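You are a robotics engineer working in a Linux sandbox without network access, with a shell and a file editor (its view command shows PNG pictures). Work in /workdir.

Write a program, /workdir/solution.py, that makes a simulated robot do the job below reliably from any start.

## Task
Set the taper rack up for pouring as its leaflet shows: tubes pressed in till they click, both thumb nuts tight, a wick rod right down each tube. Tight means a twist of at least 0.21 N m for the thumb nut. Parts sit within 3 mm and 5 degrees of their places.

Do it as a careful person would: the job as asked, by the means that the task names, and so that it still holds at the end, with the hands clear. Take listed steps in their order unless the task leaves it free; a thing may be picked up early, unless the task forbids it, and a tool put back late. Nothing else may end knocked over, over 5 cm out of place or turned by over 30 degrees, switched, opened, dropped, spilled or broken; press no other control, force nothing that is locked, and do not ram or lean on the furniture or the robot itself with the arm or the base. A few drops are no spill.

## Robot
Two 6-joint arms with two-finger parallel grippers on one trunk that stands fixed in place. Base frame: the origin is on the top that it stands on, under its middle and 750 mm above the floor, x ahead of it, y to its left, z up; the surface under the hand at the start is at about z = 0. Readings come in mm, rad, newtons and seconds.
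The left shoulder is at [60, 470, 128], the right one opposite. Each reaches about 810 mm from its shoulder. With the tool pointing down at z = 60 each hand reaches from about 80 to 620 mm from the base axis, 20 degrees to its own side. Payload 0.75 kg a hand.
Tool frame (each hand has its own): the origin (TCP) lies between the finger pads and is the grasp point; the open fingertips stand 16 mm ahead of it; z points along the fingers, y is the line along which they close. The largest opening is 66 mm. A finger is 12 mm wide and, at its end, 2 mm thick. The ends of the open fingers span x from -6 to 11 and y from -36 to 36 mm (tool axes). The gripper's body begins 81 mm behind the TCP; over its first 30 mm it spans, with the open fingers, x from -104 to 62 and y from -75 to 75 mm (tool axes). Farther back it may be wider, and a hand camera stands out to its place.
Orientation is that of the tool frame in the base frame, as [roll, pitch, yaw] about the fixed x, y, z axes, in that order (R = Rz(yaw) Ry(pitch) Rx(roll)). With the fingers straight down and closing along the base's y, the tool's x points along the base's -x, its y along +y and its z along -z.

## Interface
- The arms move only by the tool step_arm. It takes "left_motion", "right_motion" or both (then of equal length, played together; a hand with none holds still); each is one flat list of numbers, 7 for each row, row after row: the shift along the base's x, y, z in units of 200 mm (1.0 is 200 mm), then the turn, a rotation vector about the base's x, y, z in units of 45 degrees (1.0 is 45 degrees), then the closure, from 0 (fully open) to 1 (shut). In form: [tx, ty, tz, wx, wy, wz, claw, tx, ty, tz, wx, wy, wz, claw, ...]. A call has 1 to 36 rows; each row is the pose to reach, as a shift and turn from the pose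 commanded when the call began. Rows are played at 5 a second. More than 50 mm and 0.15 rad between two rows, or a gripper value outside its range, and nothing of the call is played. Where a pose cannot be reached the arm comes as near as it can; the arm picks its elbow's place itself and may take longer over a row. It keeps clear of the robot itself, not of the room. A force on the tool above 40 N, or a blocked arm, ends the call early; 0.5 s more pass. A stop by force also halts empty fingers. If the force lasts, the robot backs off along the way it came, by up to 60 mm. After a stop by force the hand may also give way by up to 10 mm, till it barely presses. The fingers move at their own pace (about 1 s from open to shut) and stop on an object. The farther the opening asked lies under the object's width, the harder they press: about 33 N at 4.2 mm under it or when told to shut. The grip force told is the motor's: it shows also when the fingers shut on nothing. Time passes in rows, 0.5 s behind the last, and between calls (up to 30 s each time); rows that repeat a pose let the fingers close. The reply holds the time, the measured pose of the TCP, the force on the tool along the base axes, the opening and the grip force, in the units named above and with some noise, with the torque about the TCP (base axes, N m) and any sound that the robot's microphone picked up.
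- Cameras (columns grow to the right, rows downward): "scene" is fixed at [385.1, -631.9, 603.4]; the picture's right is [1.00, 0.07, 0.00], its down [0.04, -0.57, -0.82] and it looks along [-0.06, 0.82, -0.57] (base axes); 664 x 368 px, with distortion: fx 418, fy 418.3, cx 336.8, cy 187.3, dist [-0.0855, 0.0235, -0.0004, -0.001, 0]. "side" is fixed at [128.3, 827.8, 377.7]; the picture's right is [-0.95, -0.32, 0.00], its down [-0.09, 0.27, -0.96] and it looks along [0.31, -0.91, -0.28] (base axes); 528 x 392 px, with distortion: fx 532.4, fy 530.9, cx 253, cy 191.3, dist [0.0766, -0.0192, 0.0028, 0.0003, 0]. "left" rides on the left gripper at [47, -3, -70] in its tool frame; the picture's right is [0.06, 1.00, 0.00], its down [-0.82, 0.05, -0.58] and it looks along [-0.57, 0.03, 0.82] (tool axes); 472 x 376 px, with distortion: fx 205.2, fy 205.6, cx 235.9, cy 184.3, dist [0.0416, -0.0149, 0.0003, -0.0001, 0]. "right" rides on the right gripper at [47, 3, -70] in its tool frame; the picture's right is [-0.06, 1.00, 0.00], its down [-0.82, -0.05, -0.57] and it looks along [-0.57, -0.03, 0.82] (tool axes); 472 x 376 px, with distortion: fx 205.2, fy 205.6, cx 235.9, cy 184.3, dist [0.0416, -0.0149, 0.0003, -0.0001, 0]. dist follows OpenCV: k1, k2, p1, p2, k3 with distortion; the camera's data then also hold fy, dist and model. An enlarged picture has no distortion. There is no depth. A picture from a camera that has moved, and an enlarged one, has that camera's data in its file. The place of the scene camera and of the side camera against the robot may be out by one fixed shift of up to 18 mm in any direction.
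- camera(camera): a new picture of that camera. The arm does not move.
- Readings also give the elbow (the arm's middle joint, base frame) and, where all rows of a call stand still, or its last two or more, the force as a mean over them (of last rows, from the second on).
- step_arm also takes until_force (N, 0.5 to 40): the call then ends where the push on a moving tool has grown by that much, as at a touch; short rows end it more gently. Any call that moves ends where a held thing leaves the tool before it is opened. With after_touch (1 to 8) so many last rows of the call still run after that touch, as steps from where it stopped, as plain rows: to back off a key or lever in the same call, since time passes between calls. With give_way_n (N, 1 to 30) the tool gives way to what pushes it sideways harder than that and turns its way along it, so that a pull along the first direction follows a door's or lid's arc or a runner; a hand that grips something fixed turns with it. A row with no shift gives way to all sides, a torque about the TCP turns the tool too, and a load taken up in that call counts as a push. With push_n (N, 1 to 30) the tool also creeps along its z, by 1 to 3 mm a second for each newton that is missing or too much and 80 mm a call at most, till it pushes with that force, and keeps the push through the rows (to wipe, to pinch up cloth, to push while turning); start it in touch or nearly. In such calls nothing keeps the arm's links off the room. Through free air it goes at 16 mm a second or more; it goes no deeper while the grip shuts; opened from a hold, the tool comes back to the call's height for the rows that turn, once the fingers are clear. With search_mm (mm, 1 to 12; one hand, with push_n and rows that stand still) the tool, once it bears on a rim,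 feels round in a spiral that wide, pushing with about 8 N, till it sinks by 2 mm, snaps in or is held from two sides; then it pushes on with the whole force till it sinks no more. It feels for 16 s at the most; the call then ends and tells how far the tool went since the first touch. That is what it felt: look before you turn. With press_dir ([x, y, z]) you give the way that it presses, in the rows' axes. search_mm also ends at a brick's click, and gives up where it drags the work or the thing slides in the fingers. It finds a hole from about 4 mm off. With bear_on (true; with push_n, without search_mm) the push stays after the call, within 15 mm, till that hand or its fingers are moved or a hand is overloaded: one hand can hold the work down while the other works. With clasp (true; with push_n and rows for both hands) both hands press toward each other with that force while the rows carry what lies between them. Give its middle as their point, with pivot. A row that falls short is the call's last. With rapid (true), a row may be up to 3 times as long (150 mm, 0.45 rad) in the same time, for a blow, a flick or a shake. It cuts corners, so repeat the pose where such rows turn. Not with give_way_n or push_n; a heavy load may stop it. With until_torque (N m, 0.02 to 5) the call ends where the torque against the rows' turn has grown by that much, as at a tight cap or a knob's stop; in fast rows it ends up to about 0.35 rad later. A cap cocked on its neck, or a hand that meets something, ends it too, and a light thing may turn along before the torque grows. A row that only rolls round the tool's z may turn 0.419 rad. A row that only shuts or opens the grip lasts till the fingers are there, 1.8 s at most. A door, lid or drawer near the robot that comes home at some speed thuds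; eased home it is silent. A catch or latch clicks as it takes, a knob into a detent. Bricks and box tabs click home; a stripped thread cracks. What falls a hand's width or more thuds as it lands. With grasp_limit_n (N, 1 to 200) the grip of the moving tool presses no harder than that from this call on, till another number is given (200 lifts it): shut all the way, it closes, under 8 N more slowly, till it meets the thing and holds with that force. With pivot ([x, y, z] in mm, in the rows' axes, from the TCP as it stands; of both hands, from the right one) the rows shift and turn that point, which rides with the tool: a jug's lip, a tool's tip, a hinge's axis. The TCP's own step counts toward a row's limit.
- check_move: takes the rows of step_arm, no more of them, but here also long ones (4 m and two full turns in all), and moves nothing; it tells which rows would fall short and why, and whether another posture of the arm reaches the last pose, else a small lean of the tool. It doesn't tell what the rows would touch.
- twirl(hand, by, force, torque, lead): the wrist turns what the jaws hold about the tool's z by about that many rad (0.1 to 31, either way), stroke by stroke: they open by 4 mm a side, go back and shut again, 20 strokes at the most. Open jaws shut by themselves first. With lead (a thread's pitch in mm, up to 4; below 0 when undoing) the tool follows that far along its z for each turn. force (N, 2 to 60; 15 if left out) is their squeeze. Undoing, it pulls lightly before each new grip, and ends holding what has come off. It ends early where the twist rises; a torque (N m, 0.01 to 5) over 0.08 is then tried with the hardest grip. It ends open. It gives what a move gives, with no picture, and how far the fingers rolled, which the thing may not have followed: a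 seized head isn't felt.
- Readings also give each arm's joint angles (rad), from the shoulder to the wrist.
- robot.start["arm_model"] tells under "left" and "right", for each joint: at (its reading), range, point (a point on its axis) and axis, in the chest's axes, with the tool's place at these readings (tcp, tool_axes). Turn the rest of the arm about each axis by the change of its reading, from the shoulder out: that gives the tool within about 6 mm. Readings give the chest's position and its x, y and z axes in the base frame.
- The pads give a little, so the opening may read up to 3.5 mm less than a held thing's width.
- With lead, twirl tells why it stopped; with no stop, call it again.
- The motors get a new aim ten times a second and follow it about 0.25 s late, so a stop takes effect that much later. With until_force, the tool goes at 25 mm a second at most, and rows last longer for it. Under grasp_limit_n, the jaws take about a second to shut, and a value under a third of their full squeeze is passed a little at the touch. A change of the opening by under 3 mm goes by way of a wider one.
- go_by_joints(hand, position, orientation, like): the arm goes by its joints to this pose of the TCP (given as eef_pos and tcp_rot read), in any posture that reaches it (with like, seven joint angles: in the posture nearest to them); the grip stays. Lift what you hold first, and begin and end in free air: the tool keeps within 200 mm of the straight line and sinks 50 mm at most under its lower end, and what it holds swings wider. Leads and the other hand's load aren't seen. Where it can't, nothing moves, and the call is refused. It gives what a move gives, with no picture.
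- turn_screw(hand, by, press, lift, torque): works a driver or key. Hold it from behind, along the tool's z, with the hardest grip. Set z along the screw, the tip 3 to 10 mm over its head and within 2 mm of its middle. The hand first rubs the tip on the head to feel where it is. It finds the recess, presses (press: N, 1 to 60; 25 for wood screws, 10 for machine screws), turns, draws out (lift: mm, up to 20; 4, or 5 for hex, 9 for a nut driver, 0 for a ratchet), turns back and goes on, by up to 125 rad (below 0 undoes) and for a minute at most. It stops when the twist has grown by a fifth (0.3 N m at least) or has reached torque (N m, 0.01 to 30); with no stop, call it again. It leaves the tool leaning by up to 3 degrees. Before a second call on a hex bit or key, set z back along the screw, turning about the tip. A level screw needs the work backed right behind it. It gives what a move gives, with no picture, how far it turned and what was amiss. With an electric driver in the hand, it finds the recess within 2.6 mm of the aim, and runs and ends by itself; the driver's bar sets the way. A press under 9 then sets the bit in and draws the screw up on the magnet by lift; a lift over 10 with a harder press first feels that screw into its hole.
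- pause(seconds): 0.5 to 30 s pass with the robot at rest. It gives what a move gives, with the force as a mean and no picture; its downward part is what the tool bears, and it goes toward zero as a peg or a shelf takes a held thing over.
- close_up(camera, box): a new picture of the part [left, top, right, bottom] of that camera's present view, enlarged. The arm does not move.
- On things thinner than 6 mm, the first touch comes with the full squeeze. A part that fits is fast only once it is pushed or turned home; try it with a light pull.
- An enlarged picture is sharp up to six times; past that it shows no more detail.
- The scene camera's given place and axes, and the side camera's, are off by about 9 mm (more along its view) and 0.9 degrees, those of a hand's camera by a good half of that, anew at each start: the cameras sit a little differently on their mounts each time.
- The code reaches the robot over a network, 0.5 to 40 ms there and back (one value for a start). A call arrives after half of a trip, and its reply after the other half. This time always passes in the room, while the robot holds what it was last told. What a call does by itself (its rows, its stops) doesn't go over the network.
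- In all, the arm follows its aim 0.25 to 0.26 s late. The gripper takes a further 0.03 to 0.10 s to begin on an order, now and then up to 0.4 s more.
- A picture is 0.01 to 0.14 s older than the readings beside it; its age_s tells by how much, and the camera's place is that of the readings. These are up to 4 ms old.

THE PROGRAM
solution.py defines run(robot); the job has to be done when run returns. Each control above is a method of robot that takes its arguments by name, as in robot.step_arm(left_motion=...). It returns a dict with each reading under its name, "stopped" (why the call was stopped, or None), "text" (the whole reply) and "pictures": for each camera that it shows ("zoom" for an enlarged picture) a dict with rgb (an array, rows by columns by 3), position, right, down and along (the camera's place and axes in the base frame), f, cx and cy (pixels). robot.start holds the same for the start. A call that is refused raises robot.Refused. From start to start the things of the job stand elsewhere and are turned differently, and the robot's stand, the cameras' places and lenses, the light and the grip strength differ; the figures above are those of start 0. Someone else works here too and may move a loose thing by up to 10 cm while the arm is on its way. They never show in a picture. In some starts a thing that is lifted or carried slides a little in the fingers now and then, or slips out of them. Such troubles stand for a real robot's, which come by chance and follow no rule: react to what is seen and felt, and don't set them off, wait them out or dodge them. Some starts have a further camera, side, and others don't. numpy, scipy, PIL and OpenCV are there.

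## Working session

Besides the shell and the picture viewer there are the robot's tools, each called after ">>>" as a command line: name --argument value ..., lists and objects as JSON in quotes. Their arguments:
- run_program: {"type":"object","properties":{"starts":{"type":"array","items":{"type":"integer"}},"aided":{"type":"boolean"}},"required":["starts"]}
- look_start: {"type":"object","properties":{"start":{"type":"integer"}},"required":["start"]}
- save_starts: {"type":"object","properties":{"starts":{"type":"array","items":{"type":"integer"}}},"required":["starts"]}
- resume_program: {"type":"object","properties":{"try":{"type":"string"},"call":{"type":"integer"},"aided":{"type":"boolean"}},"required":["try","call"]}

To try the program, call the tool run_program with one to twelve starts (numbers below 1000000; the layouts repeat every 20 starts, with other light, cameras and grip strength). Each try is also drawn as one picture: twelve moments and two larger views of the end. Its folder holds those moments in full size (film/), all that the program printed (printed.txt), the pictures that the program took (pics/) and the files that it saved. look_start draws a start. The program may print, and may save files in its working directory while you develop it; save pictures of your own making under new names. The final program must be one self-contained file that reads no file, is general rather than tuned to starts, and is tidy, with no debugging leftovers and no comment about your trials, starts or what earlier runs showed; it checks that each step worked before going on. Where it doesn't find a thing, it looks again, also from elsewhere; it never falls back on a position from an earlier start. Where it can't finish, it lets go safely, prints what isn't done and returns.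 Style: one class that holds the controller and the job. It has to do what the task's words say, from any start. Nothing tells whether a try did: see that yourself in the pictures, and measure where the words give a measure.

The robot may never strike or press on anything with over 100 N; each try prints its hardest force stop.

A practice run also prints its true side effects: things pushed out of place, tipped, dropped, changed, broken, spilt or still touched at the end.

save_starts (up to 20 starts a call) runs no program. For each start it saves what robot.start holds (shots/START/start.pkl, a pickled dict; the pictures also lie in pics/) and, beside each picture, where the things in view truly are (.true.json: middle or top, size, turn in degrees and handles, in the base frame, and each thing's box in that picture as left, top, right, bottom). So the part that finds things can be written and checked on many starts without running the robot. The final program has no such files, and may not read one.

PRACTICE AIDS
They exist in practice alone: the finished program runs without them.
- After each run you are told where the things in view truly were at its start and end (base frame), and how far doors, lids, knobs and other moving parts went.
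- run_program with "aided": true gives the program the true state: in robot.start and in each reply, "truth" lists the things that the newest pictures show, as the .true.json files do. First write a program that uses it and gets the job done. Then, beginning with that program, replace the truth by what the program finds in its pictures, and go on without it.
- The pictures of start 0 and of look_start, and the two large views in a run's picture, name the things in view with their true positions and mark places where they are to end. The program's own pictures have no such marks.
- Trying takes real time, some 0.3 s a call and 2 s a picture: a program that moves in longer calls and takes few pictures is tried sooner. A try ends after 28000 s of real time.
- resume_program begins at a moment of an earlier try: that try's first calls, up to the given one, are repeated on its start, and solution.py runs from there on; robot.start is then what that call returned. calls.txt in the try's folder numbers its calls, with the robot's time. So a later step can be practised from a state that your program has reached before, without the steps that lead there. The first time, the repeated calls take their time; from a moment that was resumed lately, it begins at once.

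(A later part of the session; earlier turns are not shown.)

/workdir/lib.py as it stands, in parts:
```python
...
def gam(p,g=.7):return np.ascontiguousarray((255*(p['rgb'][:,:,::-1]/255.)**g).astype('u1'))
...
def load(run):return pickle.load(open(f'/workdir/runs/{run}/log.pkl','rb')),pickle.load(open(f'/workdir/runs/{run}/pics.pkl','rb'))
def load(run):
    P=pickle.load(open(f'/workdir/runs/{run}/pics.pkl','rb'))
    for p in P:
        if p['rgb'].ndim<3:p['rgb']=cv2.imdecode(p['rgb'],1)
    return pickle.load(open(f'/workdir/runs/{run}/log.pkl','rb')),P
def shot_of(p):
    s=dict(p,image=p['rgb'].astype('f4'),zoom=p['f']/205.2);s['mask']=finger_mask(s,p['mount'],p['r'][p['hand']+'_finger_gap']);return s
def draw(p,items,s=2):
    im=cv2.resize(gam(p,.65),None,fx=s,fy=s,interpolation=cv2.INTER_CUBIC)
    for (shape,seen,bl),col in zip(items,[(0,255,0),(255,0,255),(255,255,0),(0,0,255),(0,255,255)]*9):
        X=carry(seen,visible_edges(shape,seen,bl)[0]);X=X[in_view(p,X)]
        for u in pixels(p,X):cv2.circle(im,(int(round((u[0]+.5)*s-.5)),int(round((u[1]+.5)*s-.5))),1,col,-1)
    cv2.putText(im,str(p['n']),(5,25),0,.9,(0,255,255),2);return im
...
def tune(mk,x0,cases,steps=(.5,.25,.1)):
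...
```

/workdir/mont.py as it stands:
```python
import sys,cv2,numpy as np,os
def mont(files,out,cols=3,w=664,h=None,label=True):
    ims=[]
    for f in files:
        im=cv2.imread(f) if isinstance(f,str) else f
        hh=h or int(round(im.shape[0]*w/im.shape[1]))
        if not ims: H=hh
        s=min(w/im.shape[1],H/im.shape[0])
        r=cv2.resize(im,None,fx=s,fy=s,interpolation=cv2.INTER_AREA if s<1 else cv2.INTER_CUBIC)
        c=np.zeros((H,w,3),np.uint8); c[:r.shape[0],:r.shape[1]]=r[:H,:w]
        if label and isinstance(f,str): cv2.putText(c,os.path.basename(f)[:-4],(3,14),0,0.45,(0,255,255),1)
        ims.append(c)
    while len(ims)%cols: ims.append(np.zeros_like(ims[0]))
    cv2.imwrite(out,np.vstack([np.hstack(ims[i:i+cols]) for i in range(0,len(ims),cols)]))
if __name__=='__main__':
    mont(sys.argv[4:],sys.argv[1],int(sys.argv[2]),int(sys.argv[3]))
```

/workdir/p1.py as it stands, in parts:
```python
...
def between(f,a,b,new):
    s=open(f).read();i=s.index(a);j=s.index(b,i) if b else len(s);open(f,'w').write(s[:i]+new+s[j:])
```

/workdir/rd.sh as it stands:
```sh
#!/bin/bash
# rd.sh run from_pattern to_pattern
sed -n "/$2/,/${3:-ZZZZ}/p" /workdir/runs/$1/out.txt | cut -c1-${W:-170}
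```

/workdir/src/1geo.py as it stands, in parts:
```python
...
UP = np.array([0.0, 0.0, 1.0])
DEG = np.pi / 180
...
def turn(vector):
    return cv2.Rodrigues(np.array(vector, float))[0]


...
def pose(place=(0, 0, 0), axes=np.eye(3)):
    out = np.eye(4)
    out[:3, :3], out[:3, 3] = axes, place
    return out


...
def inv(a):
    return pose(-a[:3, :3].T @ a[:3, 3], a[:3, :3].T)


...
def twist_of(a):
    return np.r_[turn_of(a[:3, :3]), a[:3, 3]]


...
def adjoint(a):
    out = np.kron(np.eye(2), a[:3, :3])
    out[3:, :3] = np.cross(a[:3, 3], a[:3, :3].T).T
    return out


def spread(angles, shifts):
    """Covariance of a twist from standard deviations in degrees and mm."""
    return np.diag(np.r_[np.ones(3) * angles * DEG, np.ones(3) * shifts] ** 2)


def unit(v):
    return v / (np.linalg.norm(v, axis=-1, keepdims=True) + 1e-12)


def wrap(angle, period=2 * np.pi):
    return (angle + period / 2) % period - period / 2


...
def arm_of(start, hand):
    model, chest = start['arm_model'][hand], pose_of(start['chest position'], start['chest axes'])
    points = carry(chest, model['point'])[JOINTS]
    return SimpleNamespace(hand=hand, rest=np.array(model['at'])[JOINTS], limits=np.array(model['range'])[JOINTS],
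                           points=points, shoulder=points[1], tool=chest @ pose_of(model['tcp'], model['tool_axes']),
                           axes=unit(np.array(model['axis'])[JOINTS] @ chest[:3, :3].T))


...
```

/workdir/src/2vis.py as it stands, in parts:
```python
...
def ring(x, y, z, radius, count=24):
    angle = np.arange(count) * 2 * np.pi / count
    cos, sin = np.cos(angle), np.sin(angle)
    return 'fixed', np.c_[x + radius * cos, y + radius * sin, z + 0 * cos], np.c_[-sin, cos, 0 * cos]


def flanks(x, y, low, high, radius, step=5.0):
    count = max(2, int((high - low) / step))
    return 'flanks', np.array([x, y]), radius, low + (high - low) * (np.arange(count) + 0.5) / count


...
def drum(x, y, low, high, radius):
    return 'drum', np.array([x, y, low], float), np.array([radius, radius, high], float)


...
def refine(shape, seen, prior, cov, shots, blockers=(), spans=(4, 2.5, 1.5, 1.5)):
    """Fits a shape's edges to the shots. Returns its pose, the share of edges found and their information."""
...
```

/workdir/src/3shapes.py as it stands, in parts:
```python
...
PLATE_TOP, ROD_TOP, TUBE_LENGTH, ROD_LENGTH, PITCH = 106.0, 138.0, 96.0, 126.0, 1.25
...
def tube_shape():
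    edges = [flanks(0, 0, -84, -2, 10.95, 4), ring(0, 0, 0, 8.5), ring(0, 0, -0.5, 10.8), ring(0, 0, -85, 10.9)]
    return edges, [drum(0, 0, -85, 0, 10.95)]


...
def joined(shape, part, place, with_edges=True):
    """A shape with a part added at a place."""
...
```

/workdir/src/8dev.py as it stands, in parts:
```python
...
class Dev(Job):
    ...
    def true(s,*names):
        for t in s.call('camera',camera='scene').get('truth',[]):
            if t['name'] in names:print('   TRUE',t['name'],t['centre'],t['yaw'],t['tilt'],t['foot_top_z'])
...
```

View /workdir/pics/m.png

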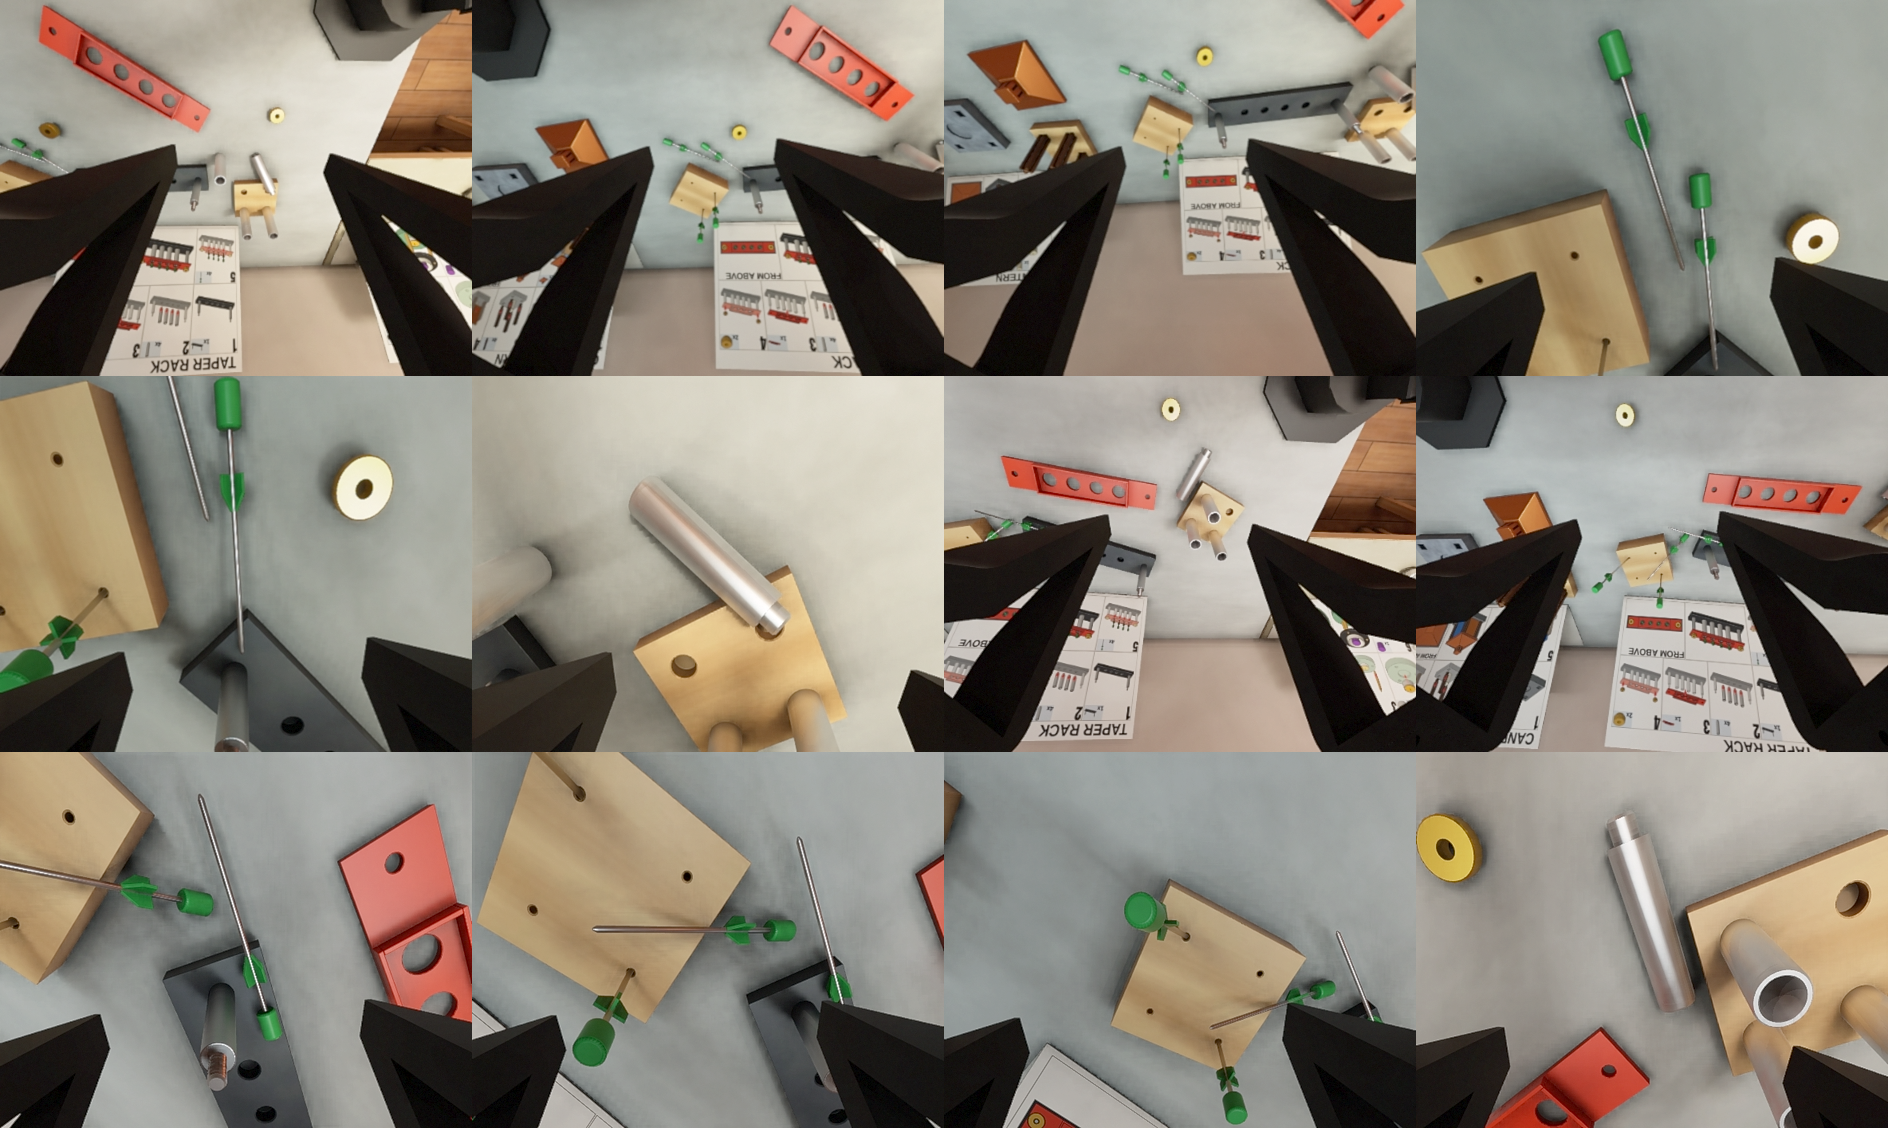

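```bash
cd /workdir; export OMP_NUM_THREADS=1 OPENBLAS_NUM_THREADS=1; python3 - <<'E'
from lib import *
ims=[]
def crop(run,n,b):
    L,P=load(run);p=[p for p in P if p['n']==n][0];return gam(p)[b[1]:b[3],b[0]:b[2]]
ims=[crop('019_start3',197,(130,80,370,280)),crop('019_start17',202,(120,40,400,273)),crop('019_start3',187,(130,10,370,210)),crop('019_start17',189,(140,70,400,300))]
L,P=load('018_start30');print([(p['n'],p['hand'],int(p['f'])) for p in P if p['n']>200][:80])
mont(ims,'pics/m.png',2,800)
E
W=150 ./rd.sh 018_start30 'set_nut' | head -70
```

```text
[(204, 'left', 205), (205, 'left', 415), (206, 'left', 980), (209, 'left', 205), (210, 'left', 1231), (212, 'left', 205), (213, 'left', 1155), (223, 'left', 205), (224, 'left', 442), (225, 'left', 952), (286, 'left', 1021)]
#189 t344 ===== set_nut (115,)
#189 t344 CHECKPOINT set_nut115
#192 t348 locate left nut True 0.77 [217.45 288.81  -1.07] moved [ 0.01 -0.   -0.14  0.9   0.07  0.47]
#195 t352   spot 0.78 [ 0.09 -0.04  0.   -0.13 -0.2   0.57]
#197 t356   settle 2 [-0.23  0.5   0.05] stretch 272 tilt 0
#199 t360   grasp miss [ 0.05 -0.03 -0.02 -0.09 -0.72  0.55] held [ 0.41  0.02 20.48]
#200 t362   lift 45 [-0.07 -0.07 -0.08 -0.09  0.36 44.96] gap 0.0 grip 19.4 F [ 0.5 -0.1 -2.6]
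#201 t363    step_arm STOP stopped in row 1 (left hand): the held thing left the tool HEARD None
#205 t367 locate left rack True 0.74 [381.34  52.63 101.82] moved [-0.07  0.02  0.03  0.55 -1.5   0.6 ]
set_nut: the part has left the fingers
#210 t374 locate left nut True 0.73 [185.83  56.74  -5.85] moved [ 0.02 -0.01 -0.02  0.14  0.84  0.14]
#213 t377   spot 0.78 [ 0.16 -0.07  0.    0.1  -0.17  0.  ]
#216 t384   settle 3 [-0.49  0.67  0.43] stretch 450 tilt 0
#218 t388   grasp miss [-0.06 -0.09  0.14  0.63 -0.66 -0.23] held [ 0.65  0.03 20.26]
#219 t390   lift 45 [ 0.37  0.18  0.06  0.89 -0.08 44.88] gap 26.7 grip 28.8 F [ 1.1  0.  -3.3]
#224 t397 locate left rack True 0.75 [381.69  52.43 101.88] moved [ 0.06  0.02  0.06 -0.2   0.    0.75]
#225 t397   load 0.74 [ 0.03  0.17 -0.    0.05 -0.05 -0.07] tip [ 0.58  0.06 20.34]
#228 t404   settle 2 [-0.32  0.26  0.06] stretch 478 tilt 0
#229 t408    step_arm STOP stopped in row 14 (left hand): until_force HEARD None
#229 t408   sink (14, 6, 0.8) [ 0.79 -0.32 -8.56] F [ 1.6 -1.6 -4.2] latched 4
#229 t408   tip [-0.22 -0.47 -4.51]
#231 t411    stroke 3.8 F [ 2.2 -3.6 -3.5] M [0.06 0.01 0.04] gap 27.0
#233 t416   tip [ 1.54 -2.16 -0.55]
#236 t422    stroke 5.6 F [ 0.7 -2.   0.2] M [-0.1  -0.01  0.06] gap 27.6
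#238 t427   tip [ 2.54 -1.58 -0.58]
#241 t433    stroke 5.6 F [-3.   1.2 -0.6] M [-0.15 -0.09  0.02] gap 27.0
#243 t438   tip [ 2.72 -1.72 -1.1 ]
#246 t444    stroke 5.6 F [ 0.  -0.9  1.2] M [-0.01 -0.03  0.03] gap 27.3
#248 t448   tip [ 1.93 -1.81 -2.85]
#251 t454    stroke 5.6 F [-1.9  1.7 -0.2] M [-0.08 -0.06  0.07] gap 26.9
#253 t458   tip [ 2.08 -2.16 -4.65]
#256 t464    stroke 5.6 F [ 0.6 -2.2  0.4] M [ 0.02 -0.05  0.03] gap 27.5
#258 t469   tip [ 1.99 -1.93 -5.24]
#261 t475    stroke 5.6 F [-1.4  0.1  0.8] M [-0.05 -0.11  0.04] gap 26.8
#263 t479   tip [ 2.26 -1.42 -5.88]
#266 t486    step_arm STOP stopped in row 11 (left hand): the torque grew by the amount asked HEARD None
#266 t486    stroke 5.6 F [-2.2  4.5  1.7] M [-0.02 -0.09 -0.1 ] gap 26.8
#268 t490   tip [ 1.74  0.8  -6.32]
#283 t512   tighten [0.18, 0.18, 0.12, 0.12, 0.09, 0.1, 0.14, 0.15, 0.28, 0.3, 0.33, 0.33, 0.38] F [-0.1 -1.9  1.1]
#285 t515   lift 45 [-0.15 -0.06 -0.26  0.81 -0.26 48.29] gap 43.6 grip 0.1 F [ 1.  -0.4 -1.6]
#286 t515   spot 0.85 [ 0.06  0.1   0.    0.04  0.   -0.4 ]
nut height -0.40404252874701285
twist 0.305
#286 t515 ===== set_nut (-115,)
#286 t515 CHECKPOINT set_nut-115
set_nut: no loose nut is known
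set_nut: no loose nut is known
set_nut: no loose nut is known
set_nut: no loose nut is known
set_nut: no loose nut is known
set_nut: no loose nut is known
Traceback (most recent call last):
  File "solution.py", line 1494, in run
    try: res=experiment(s) or res
             ~~~~~~~~~~^^^
  File "solution.py", line 1498, in experiment
    s.run()
    ~~~~~^^
  File "solution.py", line 1412, in run
    print('twist', self.persist(self.set_nut, x, tries=6))
                   ~~~~~~~~~~~~^^^^^^^^^^^^^^^^^^^^^^^^^^
  File "solution.py", line 1473, in persist
    return Job.persist(s,step,*a,**k)
           ~~~~~~~~~~~^^^^^^^^^^^^^^^
  File "solution.py", line 1396, in persist
    return step(*arguments)
  File "solution.py", line 1322, in set_nut
    self.start_nut(arm, x)
    ~~~~~~~~~~~~~~^^^^^^^^
  File "solution.py", line 1278, in start_nut
```

View /workdir/pics/m.png

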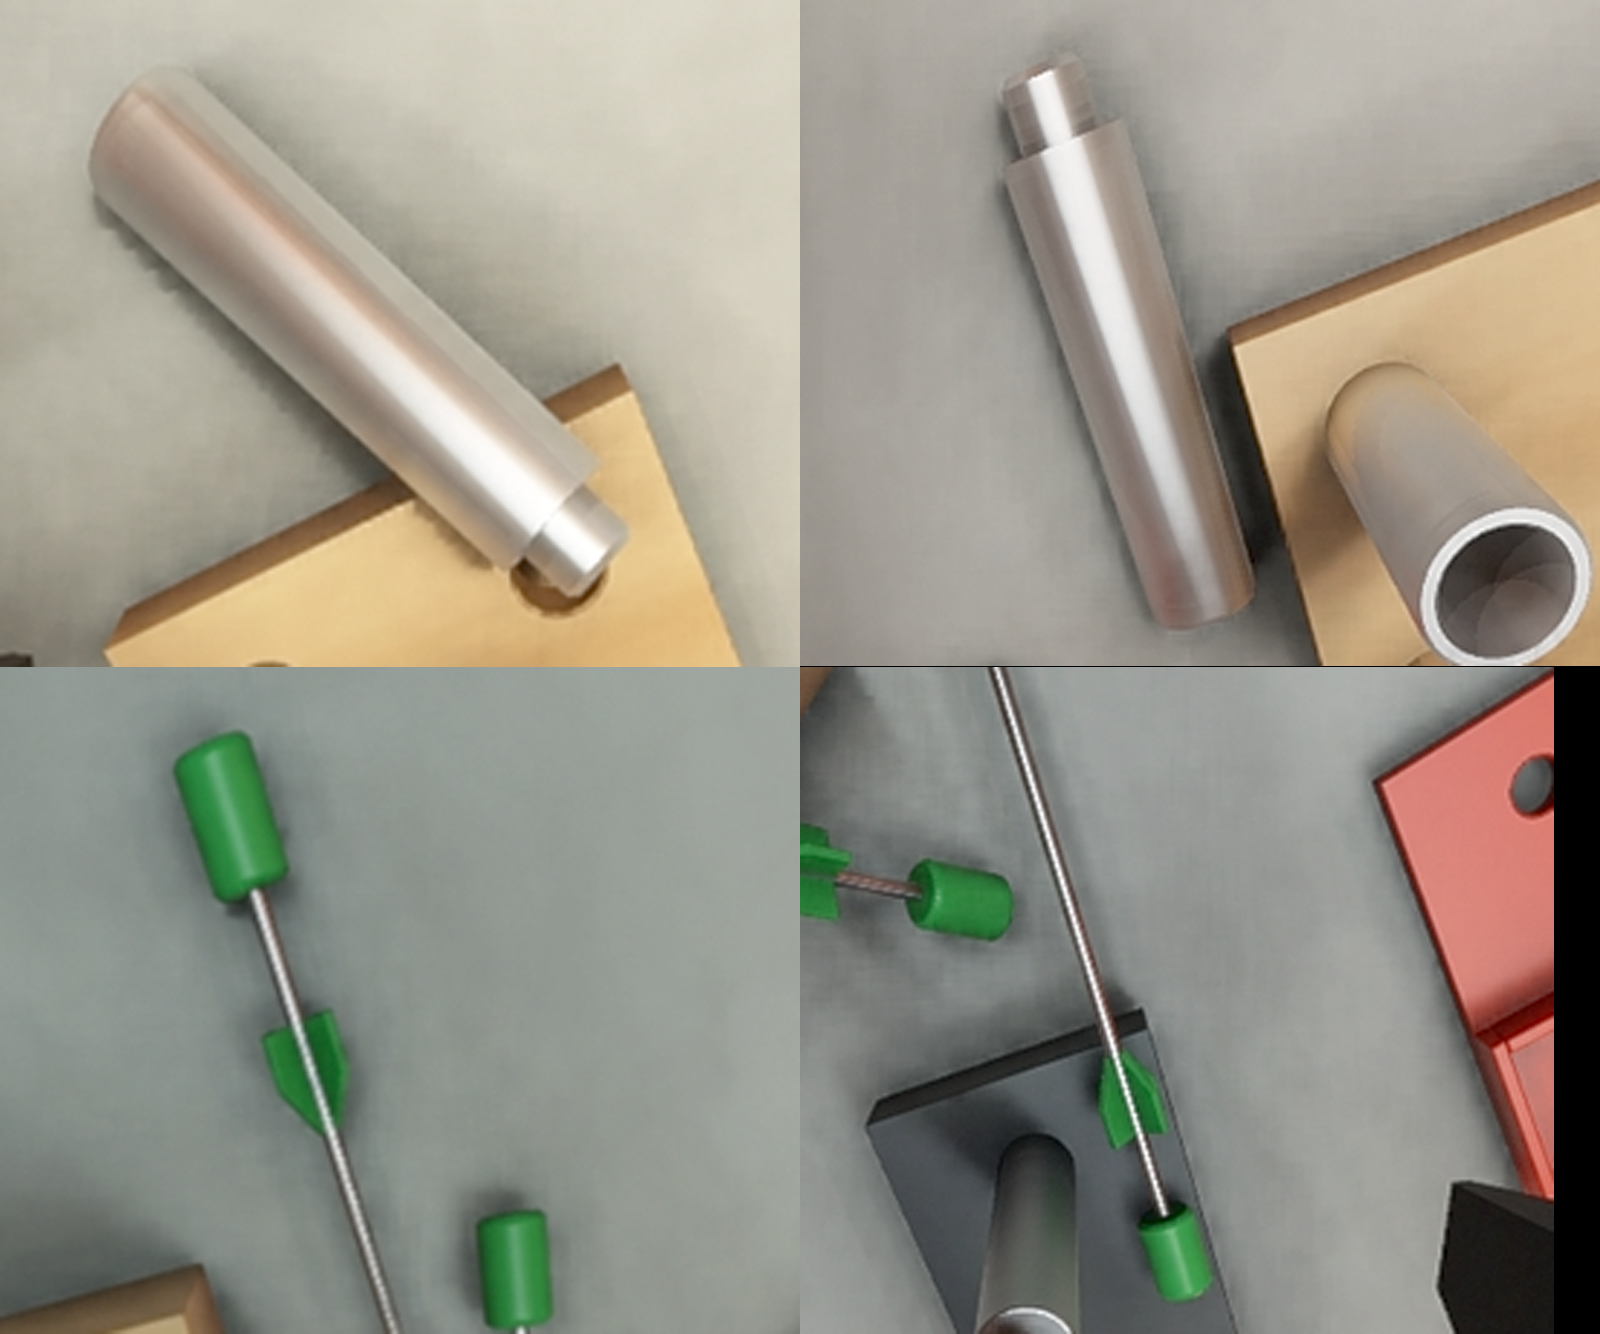

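```bash
cd /workdir; export OMP_NUM_THREADS=1 OPENBLAS_NUM_THREADS=1; cat lay.py t5.py t6.py; python3 - <<'E'
from lib import *
st=pickle.load(open('shots/0/start.pkl','rb'))
a=arm_of(st,'left');print(a.limits,a.points,a.axes)
import collections
R=collections.defaultdict(list)
for s in range(20):
    seen={}
    for f in glob.glob(f'shots/{s}/pics/*.true.json'):
        d=json.load(open(f))
        for t in (d if isinstance(d,list) else d.get('things',d)):seen[t['name'],tuple(t['centre'])]=t
    for (n,c),t in seen.items():R[n].append(list(c)+list(t['size'])+[t['foot_top_z'][1]])
for n,v in R.items():v=np.array(v);print(n,len(v),v.min(0),v.max(0))
E
```

```text
from lib import *
def truth(s,name):
    d={tuple(t['centre']):t for f in glob.glob(f'/workdir/shots/{s%20}/pics/*.true.json') for t in json.load(open(f))['things'] if t['name']==name}
    return list(d.values())
if __name__=='__main__':
  SL,SR=np.array([60,470]),np.array([60,-470]);D=lambda p,S:np.linalg.norm(np.array(p)[...,:2]-S,axis=-1).round().astype(int)
  ims=[]
  for s in range(20):
    r=truth(s,'rack base')[0];W=flat(*r['centre'][:2],wrap(r['yaw']*DEG-1.3,np.pi)+1.3)
    P=carry(W,[(x,0,0) for x in(-115,-60,60,115)]);N=[t['centre'] for t in truth(s,'thumb nut')];Rr=[t['centre'] for t in truth(s,'wick rod')];T=truth(s,'pouring trough')
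    print(s,'yaw',round(heading(W[:3,0])/DEG),'L',D(P,SL),'R',D(P,SR),'nuts',[(int(D(n,SL)),int(D(n,SR))) for n in N],'rods L',D(Rr,SL).max(),'R',D(Rr,SR).max(),'trough',[(int(D(t['centre'],SL)),int(D(t['centre'],SR))) for t in T])
    im=np.full((400,330,3),255,'u1');px=lambda p:np.round((np.array(p)[...,:2]*(1,-1)+(0,480))/2).astype('i4')
    for nm,c in(('rack base',(0,0,0)),('pouring trough',(0,0,255)),('tube block',(0,140,200)),('rod block',(0,160,0)),('thumb nut',(200,0,200)),('taper rack leaflet',(150,150,150))):
        for t in truth(s,nm):cv2.polylines(im,[px(carry(flat(*t['centre'][:2],t['yaw']*DEG),np.array([(1,1,0),(1,-1,0),(-1,-1,0),(-1,1,0)])*t['size']/2))],True,c,2)
    for S in(SL,SR):cv2.circle(im,tuple(px(S).tolist()),280,(255,150,0),1)
    cv2.putText(im,str(s),(3,390),0,.7,(0,0,0),2);ims.append(im)
  mont(ims,'pics/m.png',7,280)
from lay import *
def fake(s):
    st=pickle.load(open(f'shots/{s}/start.pkl','rb'));j=Job(SimpleNamespace(start=st))
    def put(t,x,y,yaw):j.state[t.slot]=x,y,yaw*DEG;t.pose=j.where(t)
    for t,n in((j.rack,'rack base'),(j.trough,'pouring trough')):r=truth(s,n)[0];put(t,*r['centre'][:2],r['yaw'])
    for t,n in((j.tube_block,'mould tube'),(j.rod_block,'wick rod')):r=truth(s,n);put(t,*np.mean([q['centre'][:2] for q in r],0),r[0]['yaw'])
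    for t,r in zip(j.nuts,truth(s,'thumb nut')):put(t,*r['centre'][:2],0)
    return j
def over(self,where):
    posts,holes=(carry(where,[(x,0,0) for x in xs]) for xs in (POSTS,HOLES));rods=self.where(self.rod_block)[:3,3]
    return np.array([np.min([reach(a,posts) for a in self.arms],0).max(),reach(self.left,holes).max(),np.min([np.maximum(reach(a,holes),reach(a,rods)+35) for a in self.arms],0).max()])
if __name__=='__main__':
  for s in range(20):
    j=fake(s);P=j.obstacles(but=j.rack);here=j.state[j.rack.slot];tm=[j.where(j.trough)[:3,3]]
    out=[over(j,flat(*here))]
    for D,A in((45,27),(130,60)):
        C=[np.array([x,y,a*DEG]) for x in range(-130,131,10) for y in range(-130,131,10) for a in range(-60,61,6) if np.hypot(x,y)<=D and abs(a)<=A]
        cost=[np.maximum(over(j,flat(*(here+c)))-(535,590,635),0)@(2,1,1)+.12*np.hypot(*c[:2])+abs(c[2])/DEG*.2 for c in C]
        g0=footprint_gap(j.rack,flat(*here),P).min();t0=footprint_gap(j.rack,flat(*here),tm)[0]
        for k in np.argsort(cost):
            c=C[k]
            if min(footprint_gap(j.rack,flat(*(here+c*f)),P).min() for f in(.25,.5,.75,1))>=min(18,g0) and footprint_gap(j.rack,flat(*(here+c)),tm)[0]>=min(t0,65):break
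        out+=[c*(1,1,1/DEG),over(j,flat(*(here+c)))]
    print(s,*[o.round().astype(int) for o in out],'gap %.0f trough %.0f'%(g0,t0))
from t5 import *
for s in map(int,sys.argv[1:]):
    j=fake(s);j.rack.home=j.where(j.rack);t0=time.time();o=''
    for _ in range(3):
        p=j.plan_swing()
        if p is None:break
        x,p=p;a=min(j.arms,key=lambda a:j.plan_post(a,x)[0]);c,g=j.plan_post(a,x)
        d=apart(j.where(j.rack),p)[[3,4,2]];j.state[j.rack.slot]+=d;j.rack.pose=p;o+='%s %s t%.0f c%.1f '%((d*(1,1,1/DEG)).round(),a.hand[0],np.arccos(-g[2,2])/DEG,c)
    t1=time.time()-t0
    for x in HOLES:j.add_to_rack(tube_shape(),(x,0,TUBE_TOP))
    j.tube_block.parts=[]
    a,pk,pl=j.plan_trough(j.arms);P=j.obstacles(but=j.trough);tr='%s t%.0f room %.0f'%(a.hand[0],np.arccos(-pk[2,2])/DEG,clearance(pk,60,P));j.trough.pose=None;j.add_to_rack(trough_shape(),(0,0,SHOULDER_TOP))
    N=[]
    for x in POSTS:
        a=j.nearest_arm(carry(j.where(j.rack),(x,0,0)));N+=[a.hand[0]+'%.0f'%reach(a,carry(j.where(j.rack),(x,0,0)))+str([round(float(j.plan_nut(a,n,[0])[0]),1) for n in j.nuts if n.pose is not None])]
    for n in j.nuts:n.pose=None
    R=[];t0=time.time()
    for x in sorted(HOLES,key=lambda x:-reach(j.right,carry(j.where(j.rack),(x,0,0)))):
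        c,a,g=j.plan_rod(x)
        if g is None or np.isinf(c):R+=['none'];continue
        t=np.arccos(-g[2,2])/DEG
        _,k,pk=j.plan_pick(a,[j.where(j.rod_block)@pose(sl) for _,sl in j.rod_block.parts],t,9,26);j.rod_block.parts.pop(k);j.add_to_rack(rod_shape(),(x,0,ROD_TOP))
        R+=['%s%.0f/%.1f(q%.1f,%.1f s%.0f)'%(a.hand[0],t,c,posture(a,pk)[0][4],posture(a,g)[0][4],stretch(a,g))]
    print(s,o,'trough',tr,'nuts',*N,'\n     rods',*R,'%.1fs'%(time.time()-t0))
[[-3.05  3.05]
 [-1.82  1.22]
 [ 0.03  3.11]
 [-3.05  3.05]
 [-1.83  2.2 ]
 [-3.05  3.05]] [[ 59.61 470.02  79.9 ]
 [ 59.61 470.02 127.9 ]
 [112.72 448.15 428.4 ]
 [295.75 372.72 456.8 ]
 [387.27 334.96 471.  ]
 [385.97 335.65 366.3 ]] [[ 0.    0.   -1.  ]
 [ 0.38  0.92  0.  ]
 [ 0.38  0.92  0.  ]
 [-0.92  0.38 -0.14]
 [ 0.38  0.92  0.  ]
 [ 0.01 -0.01  1.  ]]
rack base 20 [316.  41.  59. 270.  60. 118. 118.] [428. 176.  59. 270.  60. 118. 118.]
wick rod 80 [ 248. -240.   71.   15.   15.  126.  134.] [496. -28.  71.  15.  15. 126. 134.]
pouring trough 20 [120. -23.  10. 260.  50.  20.  20.] [295. 239.  10. 260.  50.  20.  20.]
mould tube 80 [262. 225.  59.  22.  21.  96. 107.] [487. 459.  59.  22.  21.  96. 107.]
thumb nut 39 [  94. -182.    8.   28.   28.   16.   16.] [349. 422.   8.  28.  28.  16.  16.]
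tube block 14 [297. 294.  11. 100. 100.  22.  22.] [448. 370.  11. 100. 100.  22.  22.]
rod block 15 [ 287. -202.   20.  100.  100.   40.   40.] [ 458. -128.   20.  100.  100.   40.   40.]
taper rack leaflet 15 [581. -38. 133. 420. 193. 265. 265.] [647. 198. 133. 420. 193. 265. 265.]
lantern post 34 [ 360. -390.   69.   18.   18.  119.  128.] [ 470. -280.   69.   18.   18.  119.  128.]
lantern base 2 [ 380. -510.   14.  116.  116.   28.   28.] [ 380. -510.   14.  116.  116.   28.   28.]
```

```bash
cd /workdir; export OMP_NUM_THREADS=1 OPENBLAS_NUM_THREADS=1; cp -r src old/src_019; cat > t9.py <<'E'
from lib import *
def case(run,n,tr,shape,mid):
    L,P=load(run);p=[p for p in P if p['n']==n][0];sh=shot_of(p);C=p['camera'];best=None
    for sg in range(0,360,6):
        a=np.array([np.sin(tr[2]*DEG)*np.cos(sg*DEG),np.sin(tr[2]*DEG)*np.sin(sg*DEG),np.cos(tr[2]*DEG)])
        if abs(wrap((sg-tr[1])*DEG,np.pi/2))>6*DEG and 0:continue
        W=pose(tr[0],turn(unit(np.cross(UP,a))*tr[2]*DEG))@pose((0,0,-mid));lv=adjoint(pose((0,0,mid)));cov=lv@spread((1.5,1.5,.01),2.5)@lv.T
        f=refine(shape,inv(C)@W,inv(C)@W,cov,[sh],spans=(8,5,3,2,1.5))
        if best is None or f[1]>best[0][1]:best=f,sg,inv(C)@W,cov
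    print(run,n,best[1],tr,best[0][1]);return best[0][0],best[2],best[3],[sh],()
def tube(r=10.95,sh=-85,rs=7.5,ch=-93,rt=6,L=-96,r2=10.95):
    return [flanks(0,0,-44,-2,r,4),flanks(0,0,sh+1,-44,r2,4),ring(0,0,0,8.5),ring(0,0,-.5,r-.15),ring(0,0,sh,r2-.05),flanks(0,0,ch,sh-1,rs,1.5),ring(0,0,L,rt,16)],[drum(0,0,sh,0,r),drum(0,0,L,sh,rs-.5)]
def rod(r=5.9,rt=4.5,h0=-1.7,h1=-17.6,rs=1.5,L=-126,f0=-33,f1=-52,rb=5.9):
    return [flanks(0,0,h1+1.6,h0,r,1.5),ring(0,0,0,rt),ring(0,0,h0,r),ring(0,0,h1,rb),flanks(0,0,f0+1,h1-1.5,rs,3),flanks(0,0,L+3,f1,rs,4),ring(0,0,L,.6,8)],[drum(0,0,h1,h0,r),drum(0,0,f1,f0,7),drum(0,0,-126,-18,1.5)]
if __name__=='__main__':
  T=[case('019_start3',197,((374,320,25),115,108),tube(),-48),case('019_start17',202,((224,274,10),63,90),tube(),-48)]
  x=tune(tube,[10.95,-85,7.5,-93,6,-96,10.95],T)
  R=[case('019_start3',187,((320,-180,6),152,90),rod(),-63),case('019_start3',190,((342,-110,15),133,98),rod(),-63),case('019_start17',189,((325,-63,26),161,90),rod(),-63),case('019_start17',192,((363,-125,42),-2,127),rod(),-63)]
  y=tune(rod,[5.9,4.5,-1.7,-17.6,1.5,-126,-33,-52,5.9],R)
  ims=[]
  for mk,x,cs in((tube,x,T),(rod,y,R)):
    for st,e,c,sh,bl in cs:
        f=refine(mk(*x),st,e,c,sh);ims.append(draw(sh[0],[(mk(*x),f[0],())],3));print(f[1],twist_of(inv(e)@f[0])*[57,57,57,1,1,1])
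  mont(ims,'pics/m.png',3,700)
E
python3 t9.py
```

```text
019_start3 197 204 ((374, 320, 25), 115, 108) 0.5413912822773481
019_start17 202 336 ((224, 274, 10), 63, 90) 0.8765470610084939
start 0.7177884228270637
[ 10.95 -84.75   7.25 -93.75   5.25 -96.    10.95] 0.7535124298514153
019_start3 187 240 ((320, -180, 6), 152, 90) 0.6497824356362073
019_start3 190 234 ((342, -110, 15), 133, 98) 0.6352163356048114
019_start17 189 66 ((325, -63, 26), 161, 90) 0.6942869533642841
019_start17 192 120 ((363, -125, 42), -2, 127) 0.6872579001495971
start 0.6846073642508229
[   5.9     5.     -0.95  -17.1     1.75 -125.5   -32.25  -52.      5.9 ] 0.7429374922510696
0.5958868643855127 [ 0.78  0.49 -0.    1.69 -1.02  1.9 ]
0.9111379953173179 [ 2.31 -2.08 -0.   -3.27 -1.43  1.33]
0.7598448042234054 [ 1.6   2.77  0.    2.69 -1.59  1.75]
0.6941034667679186 [-0.94 -0.98 -0.    1.26  0.5   2.1 ]
0.7538882820720243 [-1.38 -2.76  0.   -2.9  -0.05  2.87]
0.7639134159409303 [ 0.92 -1.45  0.    0.46 -1.42  0.29]
```

View /workdir/pics/m.png

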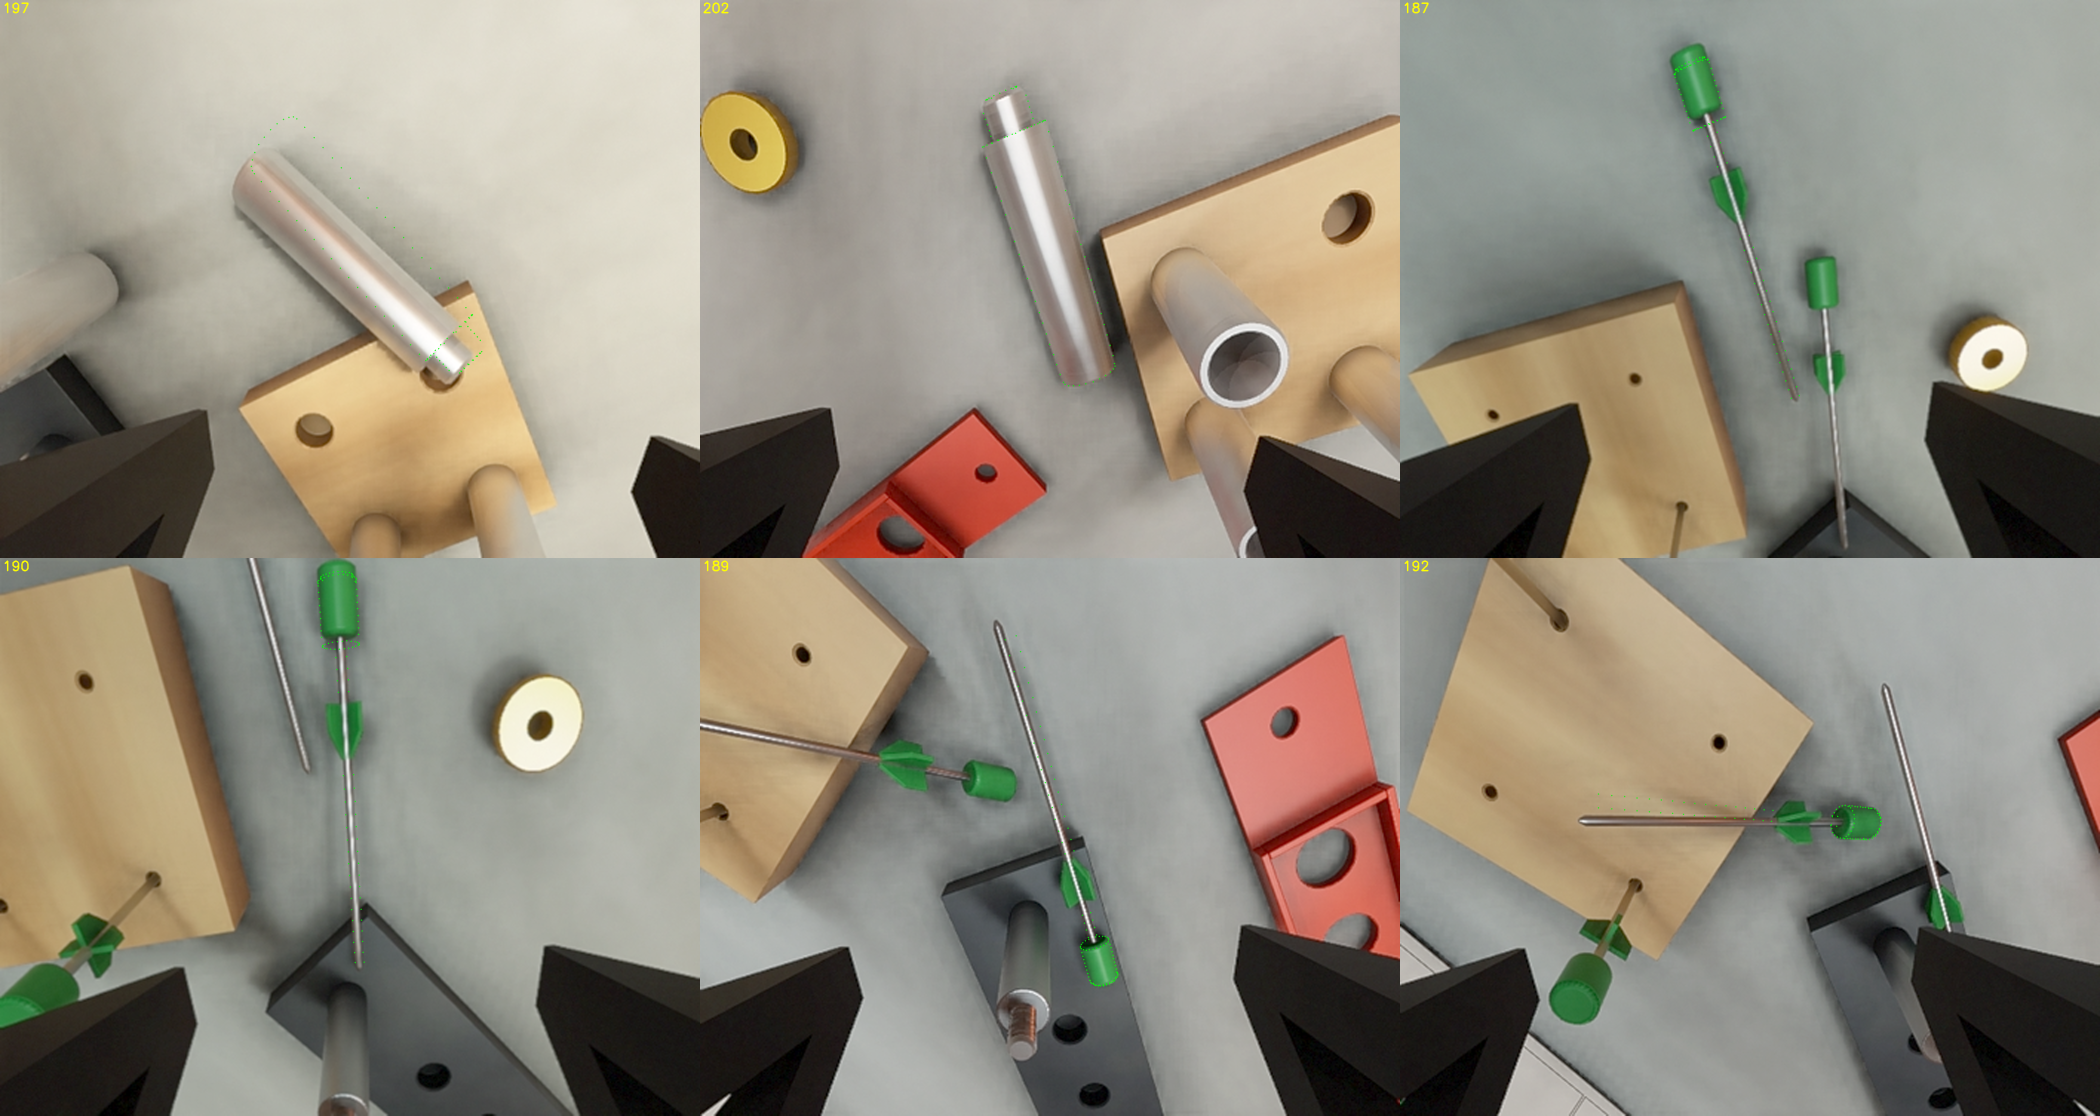

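```bash
cd /workdir; export OMP_NUM_THREADS=1 OPENBLAS_NUM_THREADS=1; cat p1.py; cat > p3.py <<'E'
from p1 import *
f='src/3shapes.py'
between(f,'def tube_shape():','def joined(','''def tube_shape():
    edges = [flanks(0, 0, -84, -2, 10.95, 4), ring(0, 0, 0, 8.5), ring(0, 0, -0.5, 10.8), ring(0, 0, -85, 10.9),
             flanks(0, 0, -94, -86, 7.3, 2), ring(0, 0, -TUBE_LENGTH, 5.5, 16)]
    return edges, [drum(0, 0, -85, 0, 10.95), drum(0, 0, -TUBE_LENGTH, -85, 6.5)]


def rod_shape():
    edges = [flanks(0, 0, -16, -2, 5.9, 1.5), ring(0, 0, 0, 4.5), ring(0, 0, -1.7, 5.9), ring(0, 0, -17.6, 5.9),
             flanks(0, 0, -30, -19, 1.5, 3), flanks(0, 0, -123, -52, 1.5, 5)]
    return edges, [drum(0, 0, -17.6, -1.7, 5.9), drum(0, 0, -48, -31, 7), drum(0, 0, -ROD_LENGTH, -18, 1.5)]


def nut_shape():
    edges = [ring(0, 0, 16, 13.05, 36), ring(0, 0, 16, 4.3), ring(0, 0, 4.65, 13.55, 36), flanks(0, 0, 5, 15, 13.55, 2)]
    return edges, [drum(0, 0, 4.65, 15.3, 13.45)]


''')
E
python3 p3.py; grep -n "def joined" -B3 -A3 src/3shapes.py; python3 - <<'E'
from lib import *
L,P=load('019_start3')
for l in L:
    if l['n'] in(177,179,196,197,199):print(l['n'],[(t['centre'],t['yaw'],t['tilt']) for t in l['r'].get('truth',[]) if t['name']=='mould tube'])
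ims=[]
for run,ns in(('018_start30',(204,205,206,223,224,225)),('018_start33',(117,118))):
    L,P=load(run);ims+=[gam(p) for p in P if p['n'] in ns]
mont(ims,'pics/m.png',4,472)
E
W=170 ./rd.sh 019_start3 'locate' | grep locate | tail -22; ls runs/018_start30/film
```

```text
import re
def sub(f,a,b):
    s=open(f).read();assert s.count(a)==1,(f,a,s.count(a));open(f,'w').write(s.replace(a,b))
def between(f,a,b,new):
    s=open(f).read();i=s.index(a);j=s.index(b,i) if b else len(s);open(f,'w').write(s[:i]+new+s[j:])
74-    return edges, [drum(0, 0, 4.65, 15.3, 13.45)]
75-
76-
77:def joined(shape, part, place, with_edges=True):
78-    """A shape with a part added at a place."""
79-    place = np.array(place, float)
80-    edges = [(edge[0], edge[1] + place, edge[2]) if edge[0] == 'fixed'
177 [([477.0, 280.0, 59.0], 93.0, 0), ([475.0, 336.0, 59.0], 93.0, 0), ([374.0, 320.0, 25.0], 115.0, 108), ([339.0, 225.0, 48.0], 90.0, 0)]
179 [([477.0, 280.0, 59.0], 93.0, 0), ([475.0, 336.0, 59.0], 93.0, 0), ([374.0, 320.0, 25.0], 115.0, 108), ([339.0, 225.0, 48.0], 90.0, 0)]
196 [([477.0, 280.0, 59.0], 93.0, 0), ([475.0, 336.0, 59.0], 93.0, 0), ([374.0, 320.0, 25.0], 115.0, 108), ([339.0, 225.0, 48.0], 90.0, 0)]
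197 [([477.0, 280.0, 59.0], 93.0, 0), ([475.0, 336.0, 59.0], 93.0, 0), ([374.0, 320.0, 25.0], 115.0, 108), ([339.0, 225.0, 48.0], 90.0, 0)]
199 [([477.0, 280.0, 59.0], 93.0, 0), ([475.0, 336.0, 59.0], 93.0, 0), ([374.0, 320.0, 25.0], 115.0, 108), ([339.0, 225.0, 48.0], 90.0, 0)]
#15 t16 locate left rack True 0.90 [379.85  48.75  93.29] moved [ -3.55  -3.11   3.8   20.98 -31.82  -1.98]
#17 t20 locate left tube block True 0.66 [ 397.15 -189.72   57.68] moved [-0.91  1.13 -1.93 -8.08 29.93 12.26]
#20 t26 locate left tube block True 0.75 [446.27 291.89   4.08] moved [-0.02 -0.09 -1.83 16.84 -9.55 -0.99]
#25 t34 locate right rack True 0.89 [389.19  52.81  92.82] moved [ 2.55 -1.61 -3.59 10.77 -5.71  2.59]
#27 t37 locate right rod block True 0.96 [ 411.5  -180.94   58.21] moved [ 0.02  0.5  -2.23  0.29 -0.49 -3.16]
#31 t45 locate left trough True 0.92 [190.64  79.01  59.39] moved [ 0.05 -0.22 -0.65 -1.51 -3.9  -1.38]
#34 t54 locate right nut True 0.84 [188.62 -79.36   0.  ] moved [ 0.01  0.01  0.01 -5.44  2.72  0.02]
#36 t59 locate right nut False 0.40 [ 496. -242.    0.] moved [ -0.01   0.06   0.02 -58.21  -8.45   0.07]
#39 t64 locate left nut True 0.87 [229.23 288.82  -0.  ] moved [-0.01 -0.01  0.    7.4  -3.33  0.1 ]
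#42 t67 locate left tube block True 0.94 [450.56 297.28   4.3 ] moved [-0.02 -0.02 -0.17 -0.09 -0.29  0.2 ]
#56 t86 locate left tube block True 0.96 [450.39 297.12   4.39] moved [-0.03 -0.02  0.09 -0.15 -0.27  0.39]
#70 t106 locate left tube block True 0.87 [450.41 297.41   4.35] moved [-0.   -0.02 -0.03  0.15  0.29  0.5 ]
#87 t134 locate right rod block True 0.94 [ 411.65 -181.9    58.14] moved [ 0.04  0.03  0.04 -0.51 -0.18 -0.73]
#101 t156 locate right rod block True 0.95 [ 411.79 -181.95   58.15] moved [ 0.02  0.02  0.03 -0.06 -0.07 -0.31]
#117 t182 locate right rod block True 0.94 [ 411.82 -181.77   58.14] moved [ 0.03  0.    0.02  0.14  0.2  -0.19]
#133 t209 locate right nut True 0.77 [188.76 -78.56   2.38] moved [ 0.02 -0.03  2.38  0.14  0.84  0.39]
#143 t223 locate left nut True 0.77 [228.52 290.17  -2.98] moved [ 0.03  0.04 -3.11  0.81  0.05  1.5 ]
#161 t253 locate left trough True 0.91 [189.81  80.02  59.5 ] moved [ 0.08 -0.14  0.04 -0.16 -0.12 -1.04]
00_0s.png
01_27s.png
02_58s.png
03_84s.png
04_109s.png
05_142s.png
06_181s.png
07_228s.png
08_284s.png
09_352s.png
10_443s.png
11_522s.png
```

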